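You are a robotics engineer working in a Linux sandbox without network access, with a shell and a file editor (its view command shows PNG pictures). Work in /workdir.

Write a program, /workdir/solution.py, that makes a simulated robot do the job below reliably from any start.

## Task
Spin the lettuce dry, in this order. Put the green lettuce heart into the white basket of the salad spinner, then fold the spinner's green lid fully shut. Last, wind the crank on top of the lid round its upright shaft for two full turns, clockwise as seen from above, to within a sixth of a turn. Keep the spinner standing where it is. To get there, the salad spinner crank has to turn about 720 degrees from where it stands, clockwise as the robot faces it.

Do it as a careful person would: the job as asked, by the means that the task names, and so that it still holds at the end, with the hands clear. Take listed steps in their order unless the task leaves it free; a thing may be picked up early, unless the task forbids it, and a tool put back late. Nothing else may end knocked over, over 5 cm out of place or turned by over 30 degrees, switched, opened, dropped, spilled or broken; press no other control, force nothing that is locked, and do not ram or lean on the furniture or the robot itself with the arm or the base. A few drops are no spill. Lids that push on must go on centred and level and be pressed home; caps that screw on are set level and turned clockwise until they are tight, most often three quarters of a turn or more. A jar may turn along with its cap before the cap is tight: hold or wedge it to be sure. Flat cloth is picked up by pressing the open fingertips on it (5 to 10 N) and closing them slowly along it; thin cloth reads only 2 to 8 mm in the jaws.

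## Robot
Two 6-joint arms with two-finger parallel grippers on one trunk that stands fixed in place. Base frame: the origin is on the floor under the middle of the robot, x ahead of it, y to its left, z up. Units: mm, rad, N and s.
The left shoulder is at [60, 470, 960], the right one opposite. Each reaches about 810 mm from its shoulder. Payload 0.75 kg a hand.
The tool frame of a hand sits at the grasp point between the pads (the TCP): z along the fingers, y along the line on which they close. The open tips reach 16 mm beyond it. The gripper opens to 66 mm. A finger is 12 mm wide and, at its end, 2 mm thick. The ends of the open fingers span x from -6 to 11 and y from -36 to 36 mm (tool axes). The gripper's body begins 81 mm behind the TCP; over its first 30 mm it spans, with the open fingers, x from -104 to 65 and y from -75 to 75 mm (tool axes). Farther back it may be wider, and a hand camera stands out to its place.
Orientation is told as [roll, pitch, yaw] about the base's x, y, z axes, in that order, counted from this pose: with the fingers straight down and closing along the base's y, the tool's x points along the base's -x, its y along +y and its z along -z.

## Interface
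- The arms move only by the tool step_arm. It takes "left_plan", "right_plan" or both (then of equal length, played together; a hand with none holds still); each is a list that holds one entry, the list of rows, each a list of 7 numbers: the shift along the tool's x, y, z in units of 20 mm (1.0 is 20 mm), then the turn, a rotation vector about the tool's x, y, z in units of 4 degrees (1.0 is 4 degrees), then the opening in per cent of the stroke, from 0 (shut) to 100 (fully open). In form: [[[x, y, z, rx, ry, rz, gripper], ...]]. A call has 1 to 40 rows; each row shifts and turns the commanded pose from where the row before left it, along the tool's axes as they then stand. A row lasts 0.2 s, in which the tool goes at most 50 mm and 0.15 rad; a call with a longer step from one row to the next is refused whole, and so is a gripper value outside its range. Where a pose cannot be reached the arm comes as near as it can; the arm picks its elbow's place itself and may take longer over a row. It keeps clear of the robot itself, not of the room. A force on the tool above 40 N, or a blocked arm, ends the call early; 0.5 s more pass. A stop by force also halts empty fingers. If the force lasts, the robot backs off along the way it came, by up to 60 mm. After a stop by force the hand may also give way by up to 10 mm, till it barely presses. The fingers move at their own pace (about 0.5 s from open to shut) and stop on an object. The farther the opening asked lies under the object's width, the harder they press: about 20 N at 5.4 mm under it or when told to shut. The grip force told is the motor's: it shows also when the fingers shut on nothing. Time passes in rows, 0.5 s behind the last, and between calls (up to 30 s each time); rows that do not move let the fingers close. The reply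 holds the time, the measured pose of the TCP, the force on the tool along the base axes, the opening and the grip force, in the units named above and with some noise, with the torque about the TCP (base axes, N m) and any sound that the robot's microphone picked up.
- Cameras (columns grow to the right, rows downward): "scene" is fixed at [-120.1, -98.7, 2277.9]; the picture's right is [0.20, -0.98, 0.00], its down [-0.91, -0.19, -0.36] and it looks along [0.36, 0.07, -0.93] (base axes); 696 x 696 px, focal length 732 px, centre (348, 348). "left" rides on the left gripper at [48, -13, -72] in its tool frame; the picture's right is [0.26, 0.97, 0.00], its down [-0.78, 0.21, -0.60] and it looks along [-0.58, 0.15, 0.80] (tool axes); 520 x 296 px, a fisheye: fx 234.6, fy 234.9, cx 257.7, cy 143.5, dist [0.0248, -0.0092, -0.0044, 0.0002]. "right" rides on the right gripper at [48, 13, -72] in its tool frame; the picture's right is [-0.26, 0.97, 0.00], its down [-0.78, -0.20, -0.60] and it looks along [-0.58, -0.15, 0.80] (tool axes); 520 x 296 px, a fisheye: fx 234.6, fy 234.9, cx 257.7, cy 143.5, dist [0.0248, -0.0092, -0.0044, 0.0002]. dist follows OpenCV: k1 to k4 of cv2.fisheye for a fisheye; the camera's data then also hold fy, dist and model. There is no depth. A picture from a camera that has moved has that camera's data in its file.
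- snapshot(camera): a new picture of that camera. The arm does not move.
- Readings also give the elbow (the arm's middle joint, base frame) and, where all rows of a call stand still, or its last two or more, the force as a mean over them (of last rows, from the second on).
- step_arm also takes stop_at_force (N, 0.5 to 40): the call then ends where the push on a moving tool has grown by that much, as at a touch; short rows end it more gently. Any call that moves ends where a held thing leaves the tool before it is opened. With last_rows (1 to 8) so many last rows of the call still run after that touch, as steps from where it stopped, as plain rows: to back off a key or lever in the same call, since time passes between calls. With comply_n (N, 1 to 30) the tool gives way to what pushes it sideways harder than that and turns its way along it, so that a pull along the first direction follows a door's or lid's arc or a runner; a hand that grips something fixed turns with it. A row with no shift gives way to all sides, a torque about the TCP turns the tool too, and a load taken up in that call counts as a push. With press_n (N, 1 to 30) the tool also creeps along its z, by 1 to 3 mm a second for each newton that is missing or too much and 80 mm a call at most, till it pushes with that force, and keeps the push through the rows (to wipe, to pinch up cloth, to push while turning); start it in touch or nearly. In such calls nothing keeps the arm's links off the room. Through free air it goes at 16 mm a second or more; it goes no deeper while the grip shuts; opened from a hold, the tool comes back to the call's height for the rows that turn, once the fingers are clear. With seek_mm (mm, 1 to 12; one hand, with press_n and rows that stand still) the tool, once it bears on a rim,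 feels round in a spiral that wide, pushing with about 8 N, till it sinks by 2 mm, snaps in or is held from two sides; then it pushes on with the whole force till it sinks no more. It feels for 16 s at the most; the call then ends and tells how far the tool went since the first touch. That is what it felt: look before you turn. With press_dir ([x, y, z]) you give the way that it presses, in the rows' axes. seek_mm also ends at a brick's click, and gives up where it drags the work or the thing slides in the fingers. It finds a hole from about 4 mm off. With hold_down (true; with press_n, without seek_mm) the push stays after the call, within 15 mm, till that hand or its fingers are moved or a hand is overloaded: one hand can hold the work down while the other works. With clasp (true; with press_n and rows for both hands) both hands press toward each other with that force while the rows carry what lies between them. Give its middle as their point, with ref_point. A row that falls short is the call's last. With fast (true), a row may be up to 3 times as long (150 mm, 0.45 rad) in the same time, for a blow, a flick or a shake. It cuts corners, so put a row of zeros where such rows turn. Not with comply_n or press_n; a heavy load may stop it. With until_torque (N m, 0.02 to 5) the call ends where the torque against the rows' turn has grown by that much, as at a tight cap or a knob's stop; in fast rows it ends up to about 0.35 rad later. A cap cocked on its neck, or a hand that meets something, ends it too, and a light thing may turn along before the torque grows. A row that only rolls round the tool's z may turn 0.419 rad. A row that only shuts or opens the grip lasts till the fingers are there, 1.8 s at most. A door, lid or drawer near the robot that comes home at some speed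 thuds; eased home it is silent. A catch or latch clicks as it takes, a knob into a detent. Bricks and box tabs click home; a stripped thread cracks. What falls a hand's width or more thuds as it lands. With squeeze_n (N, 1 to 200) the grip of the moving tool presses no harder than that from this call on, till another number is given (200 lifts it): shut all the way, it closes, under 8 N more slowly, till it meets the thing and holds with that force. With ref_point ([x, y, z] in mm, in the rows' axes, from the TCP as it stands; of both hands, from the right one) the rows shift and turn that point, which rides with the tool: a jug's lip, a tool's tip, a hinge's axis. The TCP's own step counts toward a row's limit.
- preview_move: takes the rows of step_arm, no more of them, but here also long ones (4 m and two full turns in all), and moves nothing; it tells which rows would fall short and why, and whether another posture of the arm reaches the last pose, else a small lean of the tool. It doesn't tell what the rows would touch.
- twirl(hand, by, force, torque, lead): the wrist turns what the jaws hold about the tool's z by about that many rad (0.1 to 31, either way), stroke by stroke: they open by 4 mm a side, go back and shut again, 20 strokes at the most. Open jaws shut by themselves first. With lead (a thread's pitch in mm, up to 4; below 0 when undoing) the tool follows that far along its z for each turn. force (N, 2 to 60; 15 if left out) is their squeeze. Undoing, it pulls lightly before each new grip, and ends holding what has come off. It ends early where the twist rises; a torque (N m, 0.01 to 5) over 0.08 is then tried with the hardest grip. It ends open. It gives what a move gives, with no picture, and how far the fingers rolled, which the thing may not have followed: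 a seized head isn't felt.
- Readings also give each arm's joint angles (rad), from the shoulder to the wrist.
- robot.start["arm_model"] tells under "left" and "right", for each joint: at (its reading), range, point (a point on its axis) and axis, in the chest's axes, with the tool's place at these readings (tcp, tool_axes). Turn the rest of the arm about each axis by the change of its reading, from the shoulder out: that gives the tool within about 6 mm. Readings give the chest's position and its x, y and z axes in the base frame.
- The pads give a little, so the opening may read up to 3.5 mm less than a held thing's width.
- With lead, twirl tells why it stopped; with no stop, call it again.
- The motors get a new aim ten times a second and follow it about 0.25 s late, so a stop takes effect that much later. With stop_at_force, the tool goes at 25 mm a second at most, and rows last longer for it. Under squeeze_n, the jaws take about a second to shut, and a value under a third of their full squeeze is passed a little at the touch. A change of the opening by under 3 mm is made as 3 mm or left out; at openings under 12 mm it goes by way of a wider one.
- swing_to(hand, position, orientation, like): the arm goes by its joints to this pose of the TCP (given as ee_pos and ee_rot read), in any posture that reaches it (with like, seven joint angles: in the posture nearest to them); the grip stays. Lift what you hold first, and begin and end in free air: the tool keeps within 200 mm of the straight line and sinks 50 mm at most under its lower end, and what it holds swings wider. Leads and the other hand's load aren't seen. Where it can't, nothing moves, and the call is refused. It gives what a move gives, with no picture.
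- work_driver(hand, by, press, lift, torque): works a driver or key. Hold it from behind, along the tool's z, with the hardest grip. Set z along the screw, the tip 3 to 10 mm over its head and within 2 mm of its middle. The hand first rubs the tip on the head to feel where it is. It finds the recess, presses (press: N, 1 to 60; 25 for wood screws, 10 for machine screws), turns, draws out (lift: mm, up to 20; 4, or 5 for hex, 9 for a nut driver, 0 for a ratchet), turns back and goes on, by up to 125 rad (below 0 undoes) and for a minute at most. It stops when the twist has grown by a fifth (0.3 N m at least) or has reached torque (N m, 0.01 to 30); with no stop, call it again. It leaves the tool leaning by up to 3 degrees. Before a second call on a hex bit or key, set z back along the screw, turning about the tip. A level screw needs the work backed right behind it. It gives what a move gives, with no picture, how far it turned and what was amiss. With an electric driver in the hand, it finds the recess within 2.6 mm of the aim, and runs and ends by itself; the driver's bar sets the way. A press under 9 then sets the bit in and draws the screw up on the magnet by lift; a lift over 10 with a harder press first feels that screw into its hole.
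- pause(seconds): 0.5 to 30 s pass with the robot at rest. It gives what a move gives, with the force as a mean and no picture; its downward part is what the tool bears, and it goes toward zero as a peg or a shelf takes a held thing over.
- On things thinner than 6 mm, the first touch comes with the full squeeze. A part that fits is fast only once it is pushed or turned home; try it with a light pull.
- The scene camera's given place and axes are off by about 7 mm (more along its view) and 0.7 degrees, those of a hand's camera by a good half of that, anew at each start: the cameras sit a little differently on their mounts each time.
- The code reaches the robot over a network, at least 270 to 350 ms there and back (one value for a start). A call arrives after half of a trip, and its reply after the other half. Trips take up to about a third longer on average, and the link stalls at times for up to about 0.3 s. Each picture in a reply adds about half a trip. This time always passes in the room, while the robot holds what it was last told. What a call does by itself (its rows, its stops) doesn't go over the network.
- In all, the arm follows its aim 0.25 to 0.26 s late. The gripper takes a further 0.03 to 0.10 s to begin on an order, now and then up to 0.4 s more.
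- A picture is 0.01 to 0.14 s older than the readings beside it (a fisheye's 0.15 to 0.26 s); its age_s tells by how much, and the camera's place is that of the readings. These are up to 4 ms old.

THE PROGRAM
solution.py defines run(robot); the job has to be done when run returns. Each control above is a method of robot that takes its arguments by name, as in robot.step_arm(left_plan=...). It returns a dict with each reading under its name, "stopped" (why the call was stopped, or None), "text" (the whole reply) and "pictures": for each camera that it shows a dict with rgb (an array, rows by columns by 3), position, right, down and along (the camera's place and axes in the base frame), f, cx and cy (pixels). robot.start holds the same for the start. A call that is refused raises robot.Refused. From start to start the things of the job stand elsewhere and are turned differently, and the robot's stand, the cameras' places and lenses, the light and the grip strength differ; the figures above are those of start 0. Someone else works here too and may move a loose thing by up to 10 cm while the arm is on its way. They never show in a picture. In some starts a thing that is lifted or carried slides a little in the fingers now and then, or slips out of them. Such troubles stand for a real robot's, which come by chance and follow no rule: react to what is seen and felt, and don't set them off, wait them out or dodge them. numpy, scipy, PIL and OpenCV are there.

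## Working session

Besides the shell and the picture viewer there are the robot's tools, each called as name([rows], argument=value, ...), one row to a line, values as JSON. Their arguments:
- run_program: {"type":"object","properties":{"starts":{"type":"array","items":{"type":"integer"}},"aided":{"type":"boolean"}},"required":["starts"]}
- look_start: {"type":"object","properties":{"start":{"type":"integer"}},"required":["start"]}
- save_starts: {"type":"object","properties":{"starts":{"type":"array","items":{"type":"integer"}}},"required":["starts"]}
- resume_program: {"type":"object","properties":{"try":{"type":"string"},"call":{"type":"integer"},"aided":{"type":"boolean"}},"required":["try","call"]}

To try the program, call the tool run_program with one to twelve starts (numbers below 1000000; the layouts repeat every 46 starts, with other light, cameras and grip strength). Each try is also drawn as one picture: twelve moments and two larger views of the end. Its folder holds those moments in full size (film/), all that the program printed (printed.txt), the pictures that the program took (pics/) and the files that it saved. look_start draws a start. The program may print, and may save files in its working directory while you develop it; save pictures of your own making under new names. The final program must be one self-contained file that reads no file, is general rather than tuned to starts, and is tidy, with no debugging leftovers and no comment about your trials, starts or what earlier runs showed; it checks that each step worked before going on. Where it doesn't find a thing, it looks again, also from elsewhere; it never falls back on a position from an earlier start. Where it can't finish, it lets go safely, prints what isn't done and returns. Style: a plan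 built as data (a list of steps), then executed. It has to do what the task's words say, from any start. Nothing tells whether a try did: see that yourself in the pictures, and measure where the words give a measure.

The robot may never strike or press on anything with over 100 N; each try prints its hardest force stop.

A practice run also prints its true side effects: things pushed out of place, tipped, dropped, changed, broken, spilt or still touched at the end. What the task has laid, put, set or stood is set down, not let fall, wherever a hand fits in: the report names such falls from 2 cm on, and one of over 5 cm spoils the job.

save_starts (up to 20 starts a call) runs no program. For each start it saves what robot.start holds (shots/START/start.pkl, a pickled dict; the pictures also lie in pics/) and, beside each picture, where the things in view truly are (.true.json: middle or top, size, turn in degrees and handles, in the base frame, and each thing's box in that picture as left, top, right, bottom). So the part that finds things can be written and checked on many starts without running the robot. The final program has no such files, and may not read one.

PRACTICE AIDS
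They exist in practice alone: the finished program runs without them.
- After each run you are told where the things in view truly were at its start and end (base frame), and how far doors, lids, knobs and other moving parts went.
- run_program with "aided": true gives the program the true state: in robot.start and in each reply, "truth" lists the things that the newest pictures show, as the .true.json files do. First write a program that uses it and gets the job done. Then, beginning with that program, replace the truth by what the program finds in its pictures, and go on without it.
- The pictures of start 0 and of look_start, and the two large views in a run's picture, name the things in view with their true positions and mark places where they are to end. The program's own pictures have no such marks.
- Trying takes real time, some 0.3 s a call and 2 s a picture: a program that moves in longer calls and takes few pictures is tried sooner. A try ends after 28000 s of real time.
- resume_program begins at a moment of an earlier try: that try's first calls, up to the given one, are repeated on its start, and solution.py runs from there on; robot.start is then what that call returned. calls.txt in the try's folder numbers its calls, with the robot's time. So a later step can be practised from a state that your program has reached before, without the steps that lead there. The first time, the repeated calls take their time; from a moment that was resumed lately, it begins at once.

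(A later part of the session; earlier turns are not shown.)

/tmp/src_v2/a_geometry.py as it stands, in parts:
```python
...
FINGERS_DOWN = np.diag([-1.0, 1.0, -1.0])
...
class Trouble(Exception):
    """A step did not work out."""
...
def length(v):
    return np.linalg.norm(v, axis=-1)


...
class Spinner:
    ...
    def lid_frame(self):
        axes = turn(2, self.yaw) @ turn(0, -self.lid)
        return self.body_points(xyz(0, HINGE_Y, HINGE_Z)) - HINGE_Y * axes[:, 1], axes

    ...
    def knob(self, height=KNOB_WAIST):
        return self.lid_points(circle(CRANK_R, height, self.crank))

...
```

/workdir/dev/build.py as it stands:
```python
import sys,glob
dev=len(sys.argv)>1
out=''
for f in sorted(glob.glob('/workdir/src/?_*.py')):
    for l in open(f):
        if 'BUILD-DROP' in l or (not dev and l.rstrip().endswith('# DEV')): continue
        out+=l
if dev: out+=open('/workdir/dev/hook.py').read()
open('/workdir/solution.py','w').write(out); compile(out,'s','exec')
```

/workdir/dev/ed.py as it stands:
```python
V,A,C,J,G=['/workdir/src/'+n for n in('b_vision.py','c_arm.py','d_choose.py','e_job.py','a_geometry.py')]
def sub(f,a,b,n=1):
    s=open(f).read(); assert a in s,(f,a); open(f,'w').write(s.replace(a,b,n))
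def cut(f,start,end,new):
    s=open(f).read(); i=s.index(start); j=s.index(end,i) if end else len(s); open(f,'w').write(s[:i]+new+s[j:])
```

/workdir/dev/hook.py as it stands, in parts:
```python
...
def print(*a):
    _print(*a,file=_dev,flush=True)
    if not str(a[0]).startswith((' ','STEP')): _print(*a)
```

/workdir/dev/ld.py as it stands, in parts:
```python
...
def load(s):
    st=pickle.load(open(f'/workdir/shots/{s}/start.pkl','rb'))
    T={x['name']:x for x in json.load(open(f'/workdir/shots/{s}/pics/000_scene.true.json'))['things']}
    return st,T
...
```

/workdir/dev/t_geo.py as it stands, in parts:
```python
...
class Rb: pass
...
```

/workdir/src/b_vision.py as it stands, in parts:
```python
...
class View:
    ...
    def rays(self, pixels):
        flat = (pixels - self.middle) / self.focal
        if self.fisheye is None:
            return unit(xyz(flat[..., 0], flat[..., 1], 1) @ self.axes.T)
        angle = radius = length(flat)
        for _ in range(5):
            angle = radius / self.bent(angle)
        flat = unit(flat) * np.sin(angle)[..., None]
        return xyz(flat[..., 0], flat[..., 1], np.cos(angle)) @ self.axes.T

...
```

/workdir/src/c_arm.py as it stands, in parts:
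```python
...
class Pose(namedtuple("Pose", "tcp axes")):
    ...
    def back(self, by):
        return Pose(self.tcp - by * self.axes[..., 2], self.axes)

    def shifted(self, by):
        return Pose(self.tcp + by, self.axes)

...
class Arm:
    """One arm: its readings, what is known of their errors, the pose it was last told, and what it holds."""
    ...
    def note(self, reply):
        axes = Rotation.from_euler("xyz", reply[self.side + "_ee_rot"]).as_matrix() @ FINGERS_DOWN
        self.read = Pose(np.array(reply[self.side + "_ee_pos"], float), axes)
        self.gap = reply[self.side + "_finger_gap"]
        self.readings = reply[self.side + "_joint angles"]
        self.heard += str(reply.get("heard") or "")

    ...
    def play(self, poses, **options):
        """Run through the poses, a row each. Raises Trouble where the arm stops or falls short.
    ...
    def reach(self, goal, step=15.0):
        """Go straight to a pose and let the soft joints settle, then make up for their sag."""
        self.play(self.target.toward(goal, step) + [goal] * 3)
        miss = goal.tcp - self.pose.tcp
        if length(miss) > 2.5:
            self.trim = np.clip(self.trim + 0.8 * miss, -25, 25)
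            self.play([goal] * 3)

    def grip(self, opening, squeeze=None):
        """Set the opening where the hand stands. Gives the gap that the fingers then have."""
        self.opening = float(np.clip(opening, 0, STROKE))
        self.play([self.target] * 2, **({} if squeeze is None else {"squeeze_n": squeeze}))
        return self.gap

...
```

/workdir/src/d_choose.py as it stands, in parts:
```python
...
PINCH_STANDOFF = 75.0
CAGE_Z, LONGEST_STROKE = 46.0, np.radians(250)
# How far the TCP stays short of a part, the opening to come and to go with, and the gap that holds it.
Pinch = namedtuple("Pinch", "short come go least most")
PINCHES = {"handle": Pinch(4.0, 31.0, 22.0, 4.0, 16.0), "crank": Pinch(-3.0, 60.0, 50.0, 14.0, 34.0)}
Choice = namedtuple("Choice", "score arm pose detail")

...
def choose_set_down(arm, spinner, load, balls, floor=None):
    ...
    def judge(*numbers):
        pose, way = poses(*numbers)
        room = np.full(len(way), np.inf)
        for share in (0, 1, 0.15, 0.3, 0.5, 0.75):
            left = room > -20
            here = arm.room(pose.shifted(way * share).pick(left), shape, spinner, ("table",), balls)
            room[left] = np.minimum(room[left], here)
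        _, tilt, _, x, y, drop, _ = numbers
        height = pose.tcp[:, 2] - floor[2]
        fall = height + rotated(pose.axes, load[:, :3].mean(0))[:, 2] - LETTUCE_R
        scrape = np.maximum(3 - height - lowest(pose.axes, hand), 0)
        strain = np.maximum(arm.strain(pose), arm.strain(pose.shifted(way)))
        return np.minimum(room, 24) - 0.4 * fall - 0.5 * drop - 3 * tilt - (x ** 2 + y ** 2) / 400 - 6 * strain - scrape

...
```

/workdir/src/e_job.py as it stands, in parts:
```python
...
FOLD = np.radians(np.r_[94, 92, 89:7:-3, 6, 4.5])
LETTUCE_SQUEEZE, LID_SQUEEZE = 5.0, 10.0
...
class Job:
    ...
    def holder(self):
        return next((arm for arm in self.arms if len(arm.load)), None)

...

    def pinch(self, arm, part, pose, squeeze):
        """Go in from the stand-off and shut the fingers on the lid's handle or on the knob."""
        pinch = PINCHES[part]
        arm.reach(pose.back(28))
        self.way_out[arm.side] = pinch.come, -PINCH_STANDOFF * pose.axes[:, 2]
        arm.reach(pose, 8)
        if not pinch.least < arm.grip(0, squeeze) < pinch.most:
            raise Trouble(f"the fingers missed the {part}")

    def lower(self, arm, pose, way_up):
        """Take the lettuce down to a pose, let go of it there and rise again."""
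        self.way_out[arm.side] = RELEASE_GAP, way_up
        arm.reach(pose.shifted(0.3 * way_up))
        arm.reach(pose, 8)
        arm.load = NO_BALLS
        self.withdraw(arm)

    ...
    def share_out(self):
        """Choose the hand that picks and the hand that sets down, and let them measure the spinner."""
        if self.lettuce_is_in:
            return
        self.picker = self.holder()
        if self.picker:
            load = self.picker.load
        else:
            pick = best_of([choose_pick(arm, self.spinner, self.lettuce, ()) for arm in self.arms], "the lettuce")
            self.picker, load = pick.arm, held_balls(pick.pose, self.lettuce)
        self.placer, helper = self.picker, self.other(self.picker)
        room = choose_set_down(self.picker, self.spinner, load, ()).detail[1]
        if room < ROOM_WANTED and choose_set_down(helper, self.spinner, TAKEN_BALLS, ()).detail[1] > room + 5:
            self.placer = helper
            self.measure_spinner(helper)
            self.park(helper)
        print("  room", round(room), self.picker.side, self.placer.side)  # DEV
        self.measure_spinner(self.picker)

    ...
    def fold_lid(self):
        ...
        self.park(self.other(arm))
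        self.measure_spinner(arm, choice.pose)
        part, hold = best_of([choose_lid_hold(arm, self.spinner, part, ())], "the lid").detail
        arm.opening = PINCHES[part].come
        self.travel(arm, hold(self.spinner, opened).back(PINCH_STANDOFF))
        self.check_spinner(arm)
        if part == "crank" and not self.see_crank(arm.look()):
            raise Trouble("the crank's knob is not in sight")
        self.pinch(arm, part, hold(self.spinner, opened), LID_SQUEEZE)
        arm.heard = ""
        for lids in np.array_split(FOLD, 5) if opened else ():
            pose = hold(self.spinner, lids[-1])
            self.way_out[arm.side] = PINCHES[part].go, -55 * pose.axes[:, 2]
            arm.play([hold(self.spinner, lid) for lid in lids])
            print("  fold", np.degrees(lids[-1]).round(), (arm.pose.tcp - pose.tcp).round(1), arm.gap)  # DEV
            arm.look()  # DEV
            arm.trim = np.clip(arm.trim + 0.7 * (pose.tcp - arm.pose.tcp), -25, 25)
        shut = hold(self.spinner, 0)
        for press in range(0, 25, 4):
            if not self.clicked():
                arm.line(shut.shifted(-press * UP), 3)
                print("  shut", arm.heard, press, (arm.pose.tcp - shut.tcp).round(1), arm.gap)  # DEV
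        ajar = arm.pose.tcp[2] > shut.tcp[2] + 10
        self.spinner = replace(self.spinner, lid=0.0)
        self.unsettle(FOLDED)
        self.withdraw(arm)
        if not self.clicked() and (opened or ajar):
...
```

run_program(starts=[11,21,22,25,34,12,16,19,29,35], aided=true)

```text
start 11: the program ran to its end; ended at 349 s after 146 calls; force stops 0; side effects: none; picture: runs/014_start11/film.png
truly, at the start (base frame, mm): lettuce heart middle [354.0, -265.0, 766.0]; salad spinner middle [369.0, 16.0, 806.0], turned -70.0 degrees; salad spinner lid middle [486.0, 57.0, 1001.0], turned to 95.0 degrees (shut 0.0, open 95.0); salad spinner crank middle [538.0, 36.0, 996.0], turned to 0.0 degrees (shut 0.0, open 360.0)
truly, at the end (base frame, mm): salad spinner middle [363.0, 9.0, 806.0], turned -74.0 degrees; salad spinner lid middle [353.0, 6.0, 870.0], turned to -0.0 degrees (shut 0.0, open 95.0); salad spinner crank middle [364.0, -30.0, 912.0], turned to -721.9 degrees (shut 0.0, open 360.0)
truly, parts that move: salad spinner lid turns from 0 (shut) to 95 (open) degrees: 95 at the start, -0 to 95 on the way, -0 at the end; salad spinner crank turns from 0 (shut) to 360 (open) degrees: 0 at the start, -721.9 to 0.2 on the way, -721.9 at the end; salad spinner basket turns from 0 (shut) to 360 (open) degrees: 0.1 at the start, -2165.7 to 0.5 on the way, -2165.7 at the end
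Done: the lettuce is in the basket, the lid is shut and the crank has made two turns.

start 21: the program ran to its end; ended at 287 s after 130 calls; force stops 0; side effects: none; picture: runs/014_start21/film.png
truly, at the start (base frame, mm): lettuce heart middle [454.0, -265.0, 766.0]; salad spinner middle [431.0, 24.0, 806.0], turned 58.0 degrees; salad spinner lid middle [327.0, 90.0, 1001.0], turned to 95.0 degrees (shut 0.0, open 95.0); salad spinner crank middle [311.0, 144.0, 996.0], turned to 0.0 degrees (shut 0.0, open 360.0)
truly, at the end (base frame, mm): salad spinner middle [436.0, 22.0, 806.0], turned 56.0 degrees; salad spinner lid middle [444.0, 17.0, 870.0], turned to -0.0 degrees (shut 0.0, open 95.0); salad spinner crank middle [468.0, 46.0, 912.0], turned to -728.3 degrees (shut 0.0, open 360.0)
truly, parts that move: salad spinner lid turns from 0 (shut) to 95 (open) degrees: 95 at the start, -0 to 95 on the way, -0 at the end; salad spinner crank turns from 0 (shut) to 360 (open) degrees: 0 at the start, -728.3 to 0.2 on the way, -728.3 at the end; salad spinner basket turns from 0 (shut) to 360 (open) degrees: 0.1 at the start, -2185 to 0.5 on the way, -2185 at the end
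Done: the lettuce is in the basket, the lid is shut and the crank has made two turns.

start 22: the program ran to its end; ended at 314 s after 142 calls; force stops 0; side effects: none; picture: runs/014_start22/film.png
truly, at the start (base frame, mm): lettuce heart middle [354.0, -265.0, 766.0]; salad spinner middle [358.0, 44.0, 806.0], turned -78.0 degrees; salad spinner lid middle [479.0, 68.0, 1001.0], turned to 95.0 degrees (shut 0.0, open 95.0); salad spinner crank middle [528.0, 40.0, 996.0], turned to 0.0 degrees (shut 0.0, open 360.0)
truly, at the end (base frame, mm): lettuce heart middle [348.0, 34.0, 774.0]; salad spinner middle [349.0, 39.0, 806.0], turned -81.0 degrees; salad spinner lid middle [339.0, 38.0, 870.0], turned to -0.0 degrees (shut 0.0, open 95.0); salad spinner crank middle [343.0, 0.0, 912.0], turned to -726.2 degrees (shut 0.0, open 360.0)
truly, parts that move: salad spinner lid turns from 0 (shut) to 95 (open) degrees: 95 at the start, -0 to 95 on the way, -0 at the end; salad spinner crank turns from 0 (shut) to 360 (open) degrees: 0 at the start, -726.2 to 0.3 on the way, -726.2 at the end; salad spinner basket turns from 0 (shut) to 360 (open) degrees: 0.1 at the start, -2178.7 to 0.8 on the way, -2178.7 at the end
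fold the lid shut: the fingers missed the handle
Done: the lettuce is in the basket, the lid is shut and the crank has made two turns.

start 25: the program ran to its end; ended at 293 s after 132 calls; force stops 2, the hardest at 40 N; side effects: none; picture: runs/014_start25/film.png
truly, at the start (base frame, mm): lettuce heart middle [304.0, -215.0, 766.0]; salad spinner middle [351.0, 86.0, 806.0], turned -92.0 degrees; salad spinner lid middle [474.0, 82.0, 1001.0], turned to 95.0 degrees (shut 0.0, open 95.0); salad spinner crank middle [515.0, 43.0, 996.0], turned to 0.0 degrees (shut 0.0, open 360.0); lemon middle [471.0, -307.0, 779.0]
truly, at the end (base frame, mm): lettuce heart middle [360.0, 86.0, 774.0]; salad spinner middle [341.0, 80.0, 806.0], turned -96.0 degrees; salad spinner lid middle [331.0, 81.0, 870.0], turned to -0.0 degrees (shut 0.0, open 95.0); salad spinner crank middle [325.0, 44.0, 912.0], turned to -726.2 degrees (shut 0.0, open 360.0); lemon middle [471.0, -307.0, 779.0]
truly, parts that move: salad spinner lid turns from 0 (shut) to 95 (open) degrees: 95 at the start, -0 to 95 on the way, -0 at the end; salad spinner crank turns from 0 (shut) to 360 (open) degrees: 0 at the start, -726.2 to 0.2 on the way, -726.2 at the end; salad spinner basket turns from 0 (shut) to 360 (open) degrees: 0.1 at the start, -2178.6 to 0.7 on the way, -2178.6 at the end
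Done: the lettuce is in the basket, the lid is shut and the crank has made two turns.

start 34: the program ran to its end; ended at 319 s after 142 calls; force stops 0; side effects: none; picture: runs/014_start34/film.png
truly, at the start (base frame, mm): lettuce heart middle [354.0, -265.0, 766.0]; salad spinner middle [391.0, 19.0, 806.0], turned -69.0 degrees; salad spinner lid middle [507.0, 63.0, 1001.0], turned to 95.0 degrees (shut 0.0, open 95.0); salad spinner crank middle [560.0, 43.0, 996.0], turned to 0.0 degrees (shut 0.0, open 360.0)
truly, at the end (base frame, mm): salad spinner middle [385.0, 15.0, 806.0], turned -71.0 degrees; salad spinner lid middle [376.0, 12.0, 870.0], turned to -0.0 degrees (shut 0.0, open 95.0); salad spinner crank middle [390.0, -24.0, 912.0], turned to -720.1 degrees (shut 0.0, open 360.0)
truly, parts that move: salad spinner lid turns from 0 (shut) to 95 (open) degrees: 95 at the start, -0 to 95 on the way, -0 at the end; salad spinner crank turns from 0 (shut) to 360 (open) degrees: 0 at the start, -720.1 to 0.2 on the way, -720.1 at the end; salad spinner basket turns from 0 (shut) to 360 (open) degrees: 0.1 at the start, -2160.4 to 0.6 on the way, -2160.4 at the end
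Done: the lettuce is in the basket, the lid is shut and the crank has made two turns.

start 12: the program ran to its end; ended at 315 s after 145 calls; force stops 0; side effects: none; picture: runs/014_start12/film.png
truly, at the start (base frame, mm): lettuce heart middle [404.0, -215.0, 766.0]; salad spinner middle [455.0, 134.0, 806.0], turned -127.0 degrees; salad spinner lid middle [554.0, 60.0, 1001.0], turned to 95.0 degrees (shut 0.0, open 95.0); salad spinner crank middle [565.0, 5.0, 996.0], turned to 0.0 degrees (shut 0.0, open 360.0)
truly, at the end (base frame, mm): lettuce heart middle [442.0, 108.0, 774.0]; salad spinner middle [454.0, 134.0, 806.0], turned -127.0 degrees; salad spinner lid middle [446.0, 140.0, 870.0], turned to -0.0 degrees (shut 0.0, open 95.0); salad spinner crank middle [420.0, 112.0, 912.0], turned to -729.5 degrees (shut 0.0, open 360.0)
truly, parts that move: salad spinner lid turns from 0 (shut) to 95 (open) degrees: 95 at the start, -0 to 95 on the way, -0 at the end; salad spinner crank turns from 0 (shut) to 360 (open) degrees: 0 at the start, -729.5 to 0.2 on the way, -729.5 at the end; salad spinner basket turns from 0 (shut) to 360 (open) degrees: 0.1 at the start, -2188.6 to 0.6 on the way, -2188.6 at the end
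Done: the lettuce is in the basket, the lid is shut and the crank has made two turns.

start 16: the program ran to its end; ended at 336 s after 147 calls; force stops 0; side effects: none; picture: runs/014_start16/film.png
truly, at the start (base frame, mm): lettuce heart middle [404.0, -215.0, 766.0]; salad spinner middle [445.0, 93.0, 806.0], turned -159.0 degrees; salad spinner lid middle [489.0, -23.0, 1001.0], turned to 95.0 degrees (shut 0.0, open 95.0); salad spinner crank middle [469.0, -76.0, 996.0], turned to 0.0 degrees (shut 0.0, open 360.0)
truly, at the end (base frame, mm): lettuce heart middle [398.0, 79.0, 776.0]; salad spinner middle [447.0, 96.0, 806.0], turned -157.0 degrees; salad spinner lid middle [443.0, 105.0, 870.0], turned to -0.0 degrees (shut 0.0, open 95.0); salad spinner crank middle [407.0, 93.0, 912.0], turned to -726.9 degrees (shut 0.0, open 360.0)
truly, parts that move: salad spinner lid turns from 0 (shut) to 95 (open) degrees: 95 at the start, -0 to 95 on the way, -0 at the end; salad spinner crank turns from 0 (shut) to 360 (open) degrees: 0 at the start, -726.9 to 0.2 on the way, -726.9 at the end; salad spinner basket turns from 0 (shut) to 360 (open) degrees: 0.1 at the start, -2180.7 to 0.5 on the way, -2180.7 at the end
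Done: the lettuce is in the basket, the lid is shut and the crank has made two turns.

start 19: the program ran to its end; ended at 290 s after 133 calls; force stops 0; side effects: none; picture: runs/014_start19/film.png
truly, at the start (base frame, mm): lettuce heart middle [354.0, -265.0, 766.0]; salad spinner middle [365.0, -4.0, 806.0], turned -159.0 degrees; salad spinner lid middle [409.0, -120.0, 1001.0], turned to 95.0 degrees (shut 0.0, open 95.0); salad spinner crank middle [388.0, -173.0, 996.0], turned to 0.0 degrees (shut 0.0, open 360.0)
truly, at the end (base frame, mm): lettuce heart middle [361.0, -16.0, 774.0]; salad spinner middle [363.0, -4.0, 806.0], turned -161.0 degrees; salad spinner lid middle [360.0, 5.0, 870.0], turned to -0.0 degrees (shut 0.0, open 95.0); salad spinner crank middle [323.0, -3.0, 912.0], turned to -730.7 degrees (shut 0.0, open 360.0)
truly, parts that move: salad spinner lid turns from 0 (shut) to 95 (open) degrees: 95 at the start, -0 to 95 on the way, -0 at the end; salad spinner crank turns from 0 (shut) to 360 (open) degrees: 0 at the start, -730.7 to 0.2 on the way, -730.7 at the end; salad spinner basket turns from 0 (shut) to 360 (open) degrees: 0.1 at the start, -2192 to 0.6 on the way, -2192 at the end
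Done: the lettuce is in the basket, the lid is shut and the crank has made two turns.

start 29: the program ran to its end; ended at 303 s after 140 calls; force stops 4, the hardest at 40 N; side effects: none; picture: runs/014_start29/film.png
truly, at the start (base frame, mm): lettuce heart middle [354.0, -265.0, 766.0]; salad spinner middle [430.0, 55.0, 806.0], turned 87.0 degrees; salad spinner lid middle [307.0, 63.0, 1001.0], turned to 95.0 degrees (shut 0.0, open 95.0); salad spinner crank middle [267.0, 103.0, 996.0], turned to 0.0 degrees (shut 0.0, open 360.0)
truly, at the end (base frame, mm): lettuce heart middle [467.0, 59.0, 774.0]; salad spinner middle [428.0, 57.0, 806.0], turned 84.0 degrees; salad spinner lid middle [437.0, 56.0, 870.0], turned to -0.0 degrees (shut 0.0, open 95.0); salad spinner crank middle [447.0, 92.0, 912.0], turned to -731.0 degrees (shut 0.0, open 360.0)
truly, parts that move: salad spinner lid turns from 0 (shut) to 95 (open) degrees: 95 at the start, -0 to 95 on the way, -0 at the end; salad spinner crank turns from 0 (shut) to 360 (open) degrees: 0 at the start, -731 to 1.8 on the way, -731 at the end; salad spinner basket turns from 0 (shut) to 360 (open) degrees: 0.1 at the start, -2192.9 to 5.4 on the way, -2192.9 at the end
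Done: the lettuce is in the basket, the lid is shut and the crank has made two turns.

start 35: the program ran to its end; ended at 297 s after 134 calls; force stops 0; side effects: none; picture: runs/014_start35/film.png
truly, at the start (base frame, mm): lettuce heart middle [354.0, -215.0, 766.0]; salad spinner middle [428.0, 62.0, 806.0], turned 75.0 degrees; salad spinner lid middle [309.0, 93.0, 1001.0], turned to 95.0 degrees (shut 0.0, open 95.0); salad spinner crank middle [278.0, 140.0, 996.0], turned to 0.0 degrees (shut 0.0, open 360.0)
truly, at the end (base frame, mm): salad spinner middle [428.0, 63.0, 806.0], turned 74.0 degrees; salad spinner lid middle [437.0, 61.0, 870.0], turned to -0.0 degrees (shut 0.0, open 95.0); salad spinner crank middle [450.0, 96.0, 912.0], turned to -725.3 degrees (shut 0.0, open 360.0)
truly, parts that move: salad spinner lid turns from 0 (shut) to 95 (open) degrees: 95 at the start, -0 to 95 on the way, -0 at the end; salad spinner crank turns from 0 (shut) to 360 (open) degrees: 0 at the start, -725.3 to 7.4 on the way, -725.3 at the end; salad spinner basket turns from 0 (shut) to 360 (open) degrees: 0.1 at the start, -2176 to 22.2 on the way, -2176 at the end
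Done: the lettuce is in the basket, the lid is shut and the crank has made two turns.
```

```bash
cd /workdir && for s in 25 29; do echo == $s; grep -v truth runs/014_start$s/moves.txt | grep -B1 -A1 stopped | cut -c1-260; grep -n "STEP\|^  !" runs/014_start$s/dev.txt | cut -c1-60; done; echo; sed -n '/STEP fold/,/fold 77/p' runs/014_start22/dev.txt | grep -v STEP| cut -c1-170;  grep -v truth runs/014_start22/moves.txt | grep -B3 -A1 -E "gap (1[6-9]|2[0-1]|2[3-9])\." | tail -12| cut -c1-150
```

```text
== 25
26 t71.7 right step_arm n13 [356.7  92.1 925.7] miss [-1.8  2.  -0.3] F[-3.0, -9.1, -8.5] gap 60.0 []
27 t73.2 right step_arm n3 [360.7  90.6 926.4] miss [2.2 0.5 0.3] F[5.8, 11.8, 3.3] gap 60.0 ['stopped in row 3 (right hand): the force on the tool passed its limit at 40 N (the readings are from after the stop); the commanded pose is now the measured one']
28 t74.7 right step_arm n3 [357.5  90.2 916.5] miss [-1.   0.1 -9.6] F[8.6, 17.5, 4.9] gap 60.0 ['stopped in row 3 (right hand): the force on the tool passed its limit at 40 N (the readings are from after the stop); the commanded pose is now the measured one']
29 t76.2 right step_arm n3 [359.3  89.9 915.3] miss [  0.8  -0.2 -10.8] F[15.4, 29.4, 0.2] gap 60.0 []
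1:STEP find the spinner
2:STEP find the lettuce
3:STEP share out the work between the hands
8:STEP pick up the lettuce
11:STEP pass the lettuce to the hand that fits into the bask
12:STEP set the lettuce down in the basket
14:  ! 27 ['stopped in row 3 (right hand): the force on the 
15:  ! 28 ['stopped in row 3 (right hand): the force on the 
16:STEP fold the lid shut
33:  ! 56 ['heard: click']
35:STEP wind the crank two turns clockwise
106:STEP take the hands clear
== 29
28 t65.0 right step_arm n3 [447.5  56.3 936.5] miss [-3.2  3.1  6.4] F[-6.2, -9.1, -9.1] gap 60.1 []
29 t66.5 right step_arm n26 [449.4  53.4 930.5] miss [  0.6  53.1 -40.8] F[-18.3, -24.1, -6.7] gap 66.0 ['stopped in row 3 (right hand): the force on the tool passed its limit at 40 N (the readings are from after the stop); the commanded pose is now the measur
30 t68.0 right step_arm n40 [451.4  48.4 934.4] miss [  2.6  48.1 -36.9] F[-16.1, -20.5, -3.0] gap 66.0 ['stopped in row 4 (right hand): the force on the tool passed its limit at 40 N (the readings are from after the stop); the commanded pose is now the measur
31 t69.7 right step_arm n40 [450.7  45.5 933.6] miss [  1.9  45.2 -37.7] F[-21.4, -27.5, -6.4] gap 66.0 ['stopped in row 5 (right hand): the force on the tool passed its limit at 40 N (the readings are from after the stop); the commanded pose is now the measur
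32 t71.2 right step_arm n40 [449.4  43.7 935.2] miss [  0.7  43.4 -36.1] F[-22.0, -25.9, -6.2] gap 66.0 ['stopped in row 4 (right hand): the force on the tool passed its limit at 40 N (the readings are from after the stop); the commanded pose is now the measur
33 t80.0 right step_arm n40 [455.9   7.4 959.7] miss [  7.1   7.1 -11.6] F[-23.9, -22.8, -7.6] gap 66.0 []
1:STEP find the spinner
2:STEP find the lettuce
3:STEP share out the work between the hands
8:STEP pick up the lettuce
11:STEP pass the lettuce to the hand that fits into the bask
12:STEP set the lettuce down in the basket
14:  ! 29 ['stopped in row 3 (right hand): the force on the 
15:  ! 30 ['stopped in row 4 (right hand): the force on the 
16:  ! 31 ['stopped in row 5 (right hand): the force on the 
17:  ! 32 ['stopped in row 4 (right hand): the force on the 
18:STEP fold the lid shut
36:  ! 61 ['heard: click']
38:STEP wind the crank two turns clockwise
108:STEP take the hands clear

  lid left handle 20
  seen left [3.7 0.3 0.1] -0.5 [  0.75   0.87 176.  ] 5 dq [-0.5  0.4  0.4 -2.8 -1.9 -3.3] [-1.2 -0.7  2.9]
  seen left [-3.2  3.1  0.3] 0.2 [  0.95   0.88 194.  ] 9 dq [ 0.7 -0.5  0.4 -2.4 -0.  -3.1] [-6.7  0.5 10.5]
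  seen left [ 1.6  1.2 -0.1] -0.3 [  0.83   0.93 200.  ] 1 dq [ 0.8 -0.3  0.2 -2.4  0.1 -2.8] [-6.8  2.1 10.5]
  seen left [ 0.   1.2 -0. ] -0.1 [ 0.76  0.96 68.  ] 4 dq [ 1.1 -0.4  0.3 -2.3  0.4 -2.6] [-5.7  3.  10.6]
fold the lid shut: the fingers missed the handle
  lid left handle 20
  seen left [ 9.9  9.6 -0.3] -0.3 [  0.88   0.9  177.  ] 1 dq [ 1.1 -0.4  0.2 -2.4  0.4 -2.5] [-5.6  3.  10.8]
  seen left [-0.  -0.8  0.4] -0.1 [ 0.78  0.96 67.  ] 2 dq [ 1.2 -0.4  0.3 -2.5  0.5 -2.2] [-5.5  3.  11. ]
  fold 77.0 [ 0.4 -1.  -3.9] 8.2
20 t57.6 right step_arm n3 [350.4  30.  920. ] miss [-0.5 -1.1 -3.3] F[-4.8, -9.8, -1.1] gap 23.5 []
22 t61.0 right step_arm n10 [353.   33.5 826.7] miss [ 0.2 -0.2 -0.2] F[1.9, 4.2, 5.6] gap 23.5 []
23 t63.6 right step_arm n9 [355.6  33.2 786.6] miss [ 1.9 -1.5  0.7] F[2.6, 5.5, 5.6] gap 23.5 []
24 t65.0 right step_arm n3 [354.9  33.7 784.2] miss [ 1.2 -1.  -1.7] F[-8.4, -15.6, 4.2] gap 23.5 []
25 t66.9 right step_arm n2 [355.3  33.7 784.1] miss [ 1.6 -0.9 -1.8] F[2.9, 4.2, -0.2] gap 59.5 []
--
63 t159.7 left step_arm n6 [209.  20. 890.] miss [-1.4  0.1  0.6] F[1.0, -1.5, 4.6] gap 7.1 []
65 t162.4 left step_arm n7 [208.7  19.8 868.3] miss [-1.5 -0.1 -0.3] F[-0.8, -1.0, 5.2] gap 7.1 []
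66 t163.7 left step_arm n2 [209.   19.8 864.7] miss [-1.2 -0.   0.1] F[-0.5, -0.3, 5.1] gap 7.1 ['heard: click']
67 t165.1 left step_arm n2 [207.9  19.  864.3] miss [-2.3 -0.8 -0.3] F[-0.6, -1.3, 4.2] gap 21.8 []
68 t167.3 left step_arm n7 [175.3  35.3 905.3] miss [-1.6 -1.1  0.2] F[1.0, -13.3, -5.4] gap 21.8 []
69 t174.4 left step_arm n30 [ 331.6   52.  1051. ] miss [-0.3  2.6 -6.3] F[1.2, -1.0, -5.5] gap 65.6 []
```

```bash
cd /workdir && grep -v truth runs/014_start22/moves.txt | sed -n '26,33p;38,44p' | cut -c1-150; grep truth runs/014_start22/moves.txt | sed -n '13,16p' | cut -c1-220; cat > dev/t_force.py <<'EOF'
import sys,glob,pickle; sys.path[:0]=['/workdir/src']
from a_geometry import *
np.set_printoptions(legacy='1.25',suppress=True,linewidth=170,precision=2)
R=[]
for f in sorted(glob.glob('/workdir/runs/01[1-9]*/moves.pkl')):
    M=pickle.load(open(f,'rb'))
    for i,m in enumerate(M):
        stop=any('force' in o for o in m['odd'])
        if stop: print(f.split('/')[-2],m['n'],m['read'],'before',M[i-1]['read'][2].round(2),'d',1000*(m['cmd'][min(3,len(m['cmd'])-1)]-m['cmd'][0]).round(3))
        R.append([m['read'][2],length(np.array(m['force'])),m['cmd'][:,2].min(),stop,m['read'][1]])
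R=np.array(R)
for lo in np.arange(0.2,1.5,0.1):
    m=(R[:,0]>lo)&(R[:,0]<=lo+.1); k=(R[:,2]>lo)&(R[:,2]<=lo+.1)
    if m.sum(): print(round(lo,1),m.sum(),'F',np.percentile(R[m,1],[50,90,100]),'| calls with min there',k.sum(),'stops',R[k,3].sum())
EOF
python3 dev/t_force.py
```

```text
39 t113.9 left step_arm n7 [ 468.9   82.5 1161.5] miss [ 0.6  1.  -1.6] F[1.6, -2.8, 7.3] gap 30.9 []
40 t116.2 left step_arm n7 [ 483.4   74.1 1138.7] miss [-0.3  0.  -2.2] F[-0.4, -0.8, 6.1] gap 30.9 []
41 t118.0 left step_arm n2 [ 482.9   72.2 1135.5] miss [-0.8 -1.8 -5.5] F[-6.2, 5.0, 0.1] gap 22.1 []
42 t119.4 left step_arm n2 [ 483.7   73.1 1134.2] miss [-0.  -0.9 -6.7] F[-1.9, -0.1, 4.2] gap 31.3 []
43 t122.1 left step_arm n9 [ 440.9   92.6 1196.5] miss [-1.7 -1.6 -3.8] F[0.9, 0.0, -9.2] gap 30.9 []
44 t123.5 left step_arm n3 [ 442.    96.4 1203.7] miss [-0.6  2.2  3.4] F[-10.1, 11.1, -14.4] gap 30.9 []
45 t128.5 left step_arm n20 [ 301.   471.1 1158.6] miss [0.7 1.  0.4] F[10.7, -1.6, 6.3] gap 30.9 []
47 t134.1 left step_arm n15 [ 375.9  260.1 1119. ] miss [-1.2  0.8 -0.6] F[-12.5, 5.6, -7.2] gap 30.9 []
54 t147.1 left step_arm n2 [ 482.5   73.  1140.2] miss [-1.4 -1.1 -0.9] F[-11.6, 12.9, -2.9] gap 9.5 []
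55 t149.3 left step_arm n7 [ 403.6   57.1 1128.8] miss [ 0.4 -1.  -3.9] F[13.2, -18.2, 7.9] gap 8.2 []
57 t152.0 left step_arm n7 [ 317.9   40.5 1087. ] miss [ 0.2 -0.6 -4.4] F[10.7, -21.4, 3.1] gap 7.8 []
59 t154.5 left step_arm n6 [ 263.2   33.6 1036.2] miss [3.  3.9 3.2] F[4.6, -3.8, 3.3] gap 7.8 []
61 t157.0 left step_arm n6 [222.2  23.5 962.6] miss [-0.9  1.1  3.1] F[2.3, -0.6, 5.5] gap 7.5 []
63 t159.7 left step_arm n6 [209.  20. 890.] miss [-1.4  0.1  0.6] F[1.0, -1.5, 4.6] gap 7.1 []
65 t162.4 left step_arm n7 [208.7  19.8 868.3] miss [-1.5 -0.1 -0.3] F[-0.8, -1.0, 5.2] gap 7.1 []
38 truth e heart [357.0, 41.0, 774.0]    | spinner [358.0, 44.0, 806.0] -78.0 0  | ner lid 95.0   [[487.0, 70.0, 1139.0]] | r crank 0.0   [[541.0, 30.0, 995.0]] |  basket 0.1   
46 truth e heart [357.0, 41.0, 774.0]    | spinner [358.0, 44.0, 806.0] -79.0 0  | ner lid 95.0   [[487.0, 70.0, 1139.0]] | r crank 0.1   [[541.0, 29.0, 995.0]]
48 truth e heart [357.0, 41.0, 774.0]    | spinner [358.0, 44.0, 806.0] -79.0 0  | ner lid 95.0   [[487.0, 70.0, 1139.0]] | r crank 0.1   [[541.0, 29.0, 995.0]] |  basket 0.3   
50 truth e heart [357.0, 41.0, 774.0]    | spinner [358.0, 44.0, 806.0] -79.0 0  | ner lid 95.0   [[487.0, 70.0, 1139.0]] | r crank 0.1   [[541.0, 29.0, 995.0]] |  basket 0.3   
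011_start3 16 [ 0.42  1.4   0.46  0.15  0.53 -0.12] before 0.8 d [   3.  121. -174.  -18.   52.   22.]
011_start6 100 [-0.92  1.07  0.42 -0.    1.66 -1.54] before 0.15 d [   0.  -74.  256.    1. -191.  -45.]
011_start6 101 [-0.92  1.05  0.43 -0.01  1.66 -1.54] before 0.42 d [  2. -58.  14.  -5.  -7.  -8.]
012_start24 28 [ 0.98  1.38  0.48 -0.25  0.51  0.3 ] before 0.46 d [   2. -131.   33.   21.   60.  -23.]
014_start25 27 [ 1.12  1.12  0.39 -0.11  1.32 -0.65] before 0.37 d [-13. -15.  22.   1. -14.  -3.]
014_start25 28 [ 1.12  1.11  0.42 -0.1   1.3  -0.65] before 0.39 d [  1. -42.  57.  11. -39.  10.]
014_start29 29 [ 0.9   1.11  0.41  0.13  1.19 -0.67] before 0.35 d [-36. -74. 146.  53. -75.  87.]
014_start29 30 [ 0.89  1.08  0.46  0.14  1.16 -0.63] before 0.41 d [-29. -38.   0.  21.  -7.  86.]
014_start29 31 [ 0.88  1.07  0.48  0.18  1.16 -0.59] before 0.46 d [-21. -69.  75.  24. -39.  62.]
014_start29 32 [ 0.87  1.04  0.53  0.19  1.12 -0.55] before 0.48 d [-24. -89.  68.  15. -35.  88.]
0.2 34 F [28.06 31.9  35.36] | calls with min there 66 stops 0.0
0.3 68 F [31.3  35.64 37.1 ] | calls with min there 95 stops 4.0
0.4 179 F [26.24 36.04 40.82] | calls with min there 215 stops 3.0
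0.5 557 F [16.72 31.23 39.43] | calls with min there 596 stops 0.0
0.6 223 F [21.6  30.36 37.62] | calls with min there 242 stops 0.0
0.7 188 F [22.19 29.88 34.35] | calls with min there 196 stops 0.0
0.8 209 F [14.7  27.56 32.9 ] | calls with min there 204 stops 0.0
0.9 154 F [15.39 25.74 29.01] | calls with min there 139 stops 0.0
1.0 163 F [16.87 24.74 27.61] | calls with min there 138 stops 0.0
1.1 115 F [17.01 22.71 25.95] | calls with min there 120 stops 0.0
1.2 116 F [14.52 20.16 24.71] | calls with min there 122 stops 0.0
1.3 137 F [12.89 17.3  23.3 ] | calls with min there 83 stops 0.0
1.4 67 F [ 9.06 16.07 21.42] | calls with min there 52 stops 0.0
```

```bash
cd /workdir && cat > dev/t_dist.py <<'EOF'
import sys,glob; sys.path[:0]=['/workdir/src','/workdir/dev']
from t_geo import *
for run in sorted(sum([glob.glob(a) for a in sys.argv[1:]],[])):
    log=pickle.load(open(run+'/log.pkl','rb')); P=[];H=[];S=[]
    for d in log:
        T={t['name']:t for t in d['truth'] or []}
        if 'salad spinner' in T and T.get('salad spinner lid',{}).get('now',0)>94.9: S.append(T['salad spinner']['centre'])
        if 'lettuce heart' not in T: continue
        c=np.array(T['lettuce heart']['centre'])
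        if c[2]<768: P.append(c)
        for side in('left','right'):
            if 'load' in d and len(d['load'][side]):
                a=Rotation.from_euler('xyz',d[side+'_ee_rot']).as_matrix()@FINGERS_DOWN
                rb=Rb(); rb.start=load(int(run.split('start')[-1])%46)[0]; arm=Arm(rb,side); arm.note(d); arm.error=d['error'][side]; p=arm.pose
                H.append((side[0],((c-p.tcp)@p.axes-d['load'][side][1,:3]).round().tolist(),d[side+'_finger_gap']))
    print(run[-11:],'let',np.ptp(P,0) if P else None,'spin',np.ptp(S,0),H)
EOF
python3 dev/t_dist.py 'runs/01[234]*'
```

```text
012_start10 let [0. 0. 0.] spin [0. 0. 0.] [('r', [-2.0, -2.0, 3.0], 25.8), ('r', [-2.0, -2.0, 3.0], 25.8), ('l', [8.0, -5.0, -2.0], 21.8)]
012_start24 let [0. 0. 0.] spin [0. 4. 0.] [('r', [-2.0, -1.0, -6.0], 24.5), ('r', [-2.0, -2.0, -5.0], 24.5)]
012_start31 let [0. 0. 0.] spin [0. 0. 0.] [('r', [-9.0, -0.0, 4.0], 25.3), ('r', [-10.0, 0.0, 5.0], 25.3), ('l', [4.0, 3.0, -3.0], 21.6)]
/012_start6 let [0. 0. 0.] spin [0. 0. 0.] [('r', [-5.0, 1.0, -2.0], 22.7), ('r', [-4.0, 2.0, -1.0], 22.7), ('l', [4.0, 1.0, -5.0], 22.2)]
/012_start7 let [0. 0. 0.] spin [0. 0. 0.] [('r', [-7.0, 5.0, -0.0], 22.8), ('r', [-7.0, 4.0, -1.0], 22.8), ('l', [9.0, 1.0, -7.0], 22.2)]
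/012_start9 let [0. 0. 0.] spin [0. 0. 0.] [('r', [-4.0, -1.0, 6.0], 25.4)]
013_start11 let [0. 0. 0.] spin [0. 0. 0.] []
013_start13 let [0. 0. 0.] spin [0. 0. 0.] [('r', [-12.0, -5.0, 5.0], 23.0)]
013_start18 let [0. 0. 0.] spin [0. 0. 0.] [('r', [-5.0, -2.0, -0.0], 24.1), ('r', [-6.0, -1.0, -1.0], 24.1), ('l', [4.0, 0.0, -0.0], 19.5)]
013_start21 let [0. 0. 0.] spin [0. 0. 0.] [('r', [-19.0, 4.0, 3.0], 20.3)]
013_start22 let [0. 0. 0.] spin [0. 1. 0.] [('r', [-7.0, 3.0, -0.0], 23.8)]
013_start27 let [0. 0. 0.] spin [0. 2. 0.] [('r', [-4.0, -7.0, 2.0], 25.5)]
013_start33 let [0. 0. 0.] spin [0. 0. 0.] [('r', [4.0, 2.0, -5.0], 23.7)]
/013_start5 let [0. 0. 0.] spin [0. 0. 0.] [('r', [-3.0, -5.0, -0.0], 25.2)]
014_start11 let [0. 0. 0.] spin [0. 0. 0.] [('r', [-7.0, 4.0, -0.0], 22.4)]
014_start12 let [0. 0. 0.] spin [0. 0. 0.] [('r', [-4.0, 5.0, -2.0], 23.1), ('r', [-5.0, 5.0, -2.0], 23.1), ('l', [8.0, 5.0, -2.0], 22.4)]
014_start16 let [0. 0. 0.] spin [0. 0. 0.] [('r', [-9.0, 4.0, 1.0], 23.9), ('r', [-9.0, 5.0, 1.0], 23.9), ('l', [9.0, -6.0, -2.0], 21.4)]
014_start19 let [0. 0. 0.] spin [0. 0. 0.] [('r', [-1.0, 4.0, -1.0], 22.7)]
014_start21 let [0. 0. 0.] spin [0. 0. 0.] [('r', [-14.0, 6.0, 3.0], 20.3)]
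014_start22 let [0. 0. 0.] spin [0. 0. 0.] [('r', [-7.0, 1.0, 1.0], 23.5)]
014_start25 let [0. 0. 0.] spin [0. 0. 0.] [('r', [-3.0, 3.0, 2.0], 23.9)]
014_start29 let [0. 0. 0.] spin [0. 0. 0.] [('r', [-11.0, -0.0, 3.0], 23.1)]
014_start34 let [0. 0. 0.] spin [0. 0. 0.] [('r', [-11.0, 5.0, 0.0], 21.8)]
014_start35 let [0. 0. 0.] spin [0. 0. 0.] [('r', [-2.0, 8.0, 2.0], 23.9)]
```

```bash
cd /workdir && cat > /tmp/e4.py <<'EOF'
import sys; sys.path.insert(0,'/workdir/dev')
from ed import *
cut(J,'    def pinch(','    def lower(','''    def pinch(self, arm, part, pose):
        """Go in from the stand-off and shut the fingers on the lid's handle or on the knob.

        Where a fingertip lands on the lid itself, the hand tries again farther out. Gives that shift.
        """
        pinch = PINCHES[part]
        outward = self.spinner.lid_frame()[1] @ pinch.outward
        arm.reach(pose.back(28))
        self.way_out[arm.side] = pinch.come, -PINCH_STANDOFF * pose.axes[:, 2]
        for shift in np.outer([0, 4, 8], outward):
            arm.reach(pose.shifted(shift), 8)
            gap = arm.grip(0, LID_SQUEEZE)
            print("  pinch", gap, (arm.pose.tcp - pose.tcp).round(1))  # DEV
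            if pinch.least < gap < pinch.most:
                return shift
            arm.grip(pinch.come)
            if gap <= pinch.least:
                break
        raise Trouble(f"the fingers missed the {part}")

''')
cut(J,'        self.pinch(arm, part, hold','        for press in','''        spinner = replace(self.spinner, at=self.spinner.at + self.pinch(arm, part, hold(self.spinner, opened)))
        arm.heard = ""
        for lids in np.array_split(FOLD, 5) if opened else ():
            pose = hold(spinner, lids[-1])
            self.way_out[arm.side] = PINCHES[part].go, -55 * pose.axes[:, 2]
            arm.play([hold(spinner, lid) for lid in lids])
            print("  fold", np.degrees(lids[-1]).round(), (arm.pose.tcp - pose.tcp).round(1), arm.gap)  # DEV
            arm.trim = np.clip(arm.trim + 0.7 * (pose.tcp - arm.pose.tcp), -25, 25)
        shut = hold(spinner, 0)
''')
cut(C,'# How far the TCP stays','Choice = ','''# How far the TCP stays short of a part, the openings to come and to go with, the gaps that hold the part,
# and the way from the lid out to it.
Pinch = namedtuple("Pinch", "short come go least most outward")
PINCHES = {"handle": Pinch(4.0, 31.0, 22.0, 4.0, 16.0, (0, -1, 0)),
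           "crank": Pinch(-3.0, 60.0, 50.0, 14.0, 34.0, (0, 0, 1))}
''')
sub(A,'for _ in range(5):\n            fault','for _ in range(10):\n            fault')
sub(C,'- 6 * strain - scrape','- 8 * strain - scrape')
sub(J,'''        self.picker = self.holder()
''','''        self.picker = self.holder()
''')
EOF
python3 /tmp/e4.py; python3 dev/build.py dev
```

```text
(no output)
```

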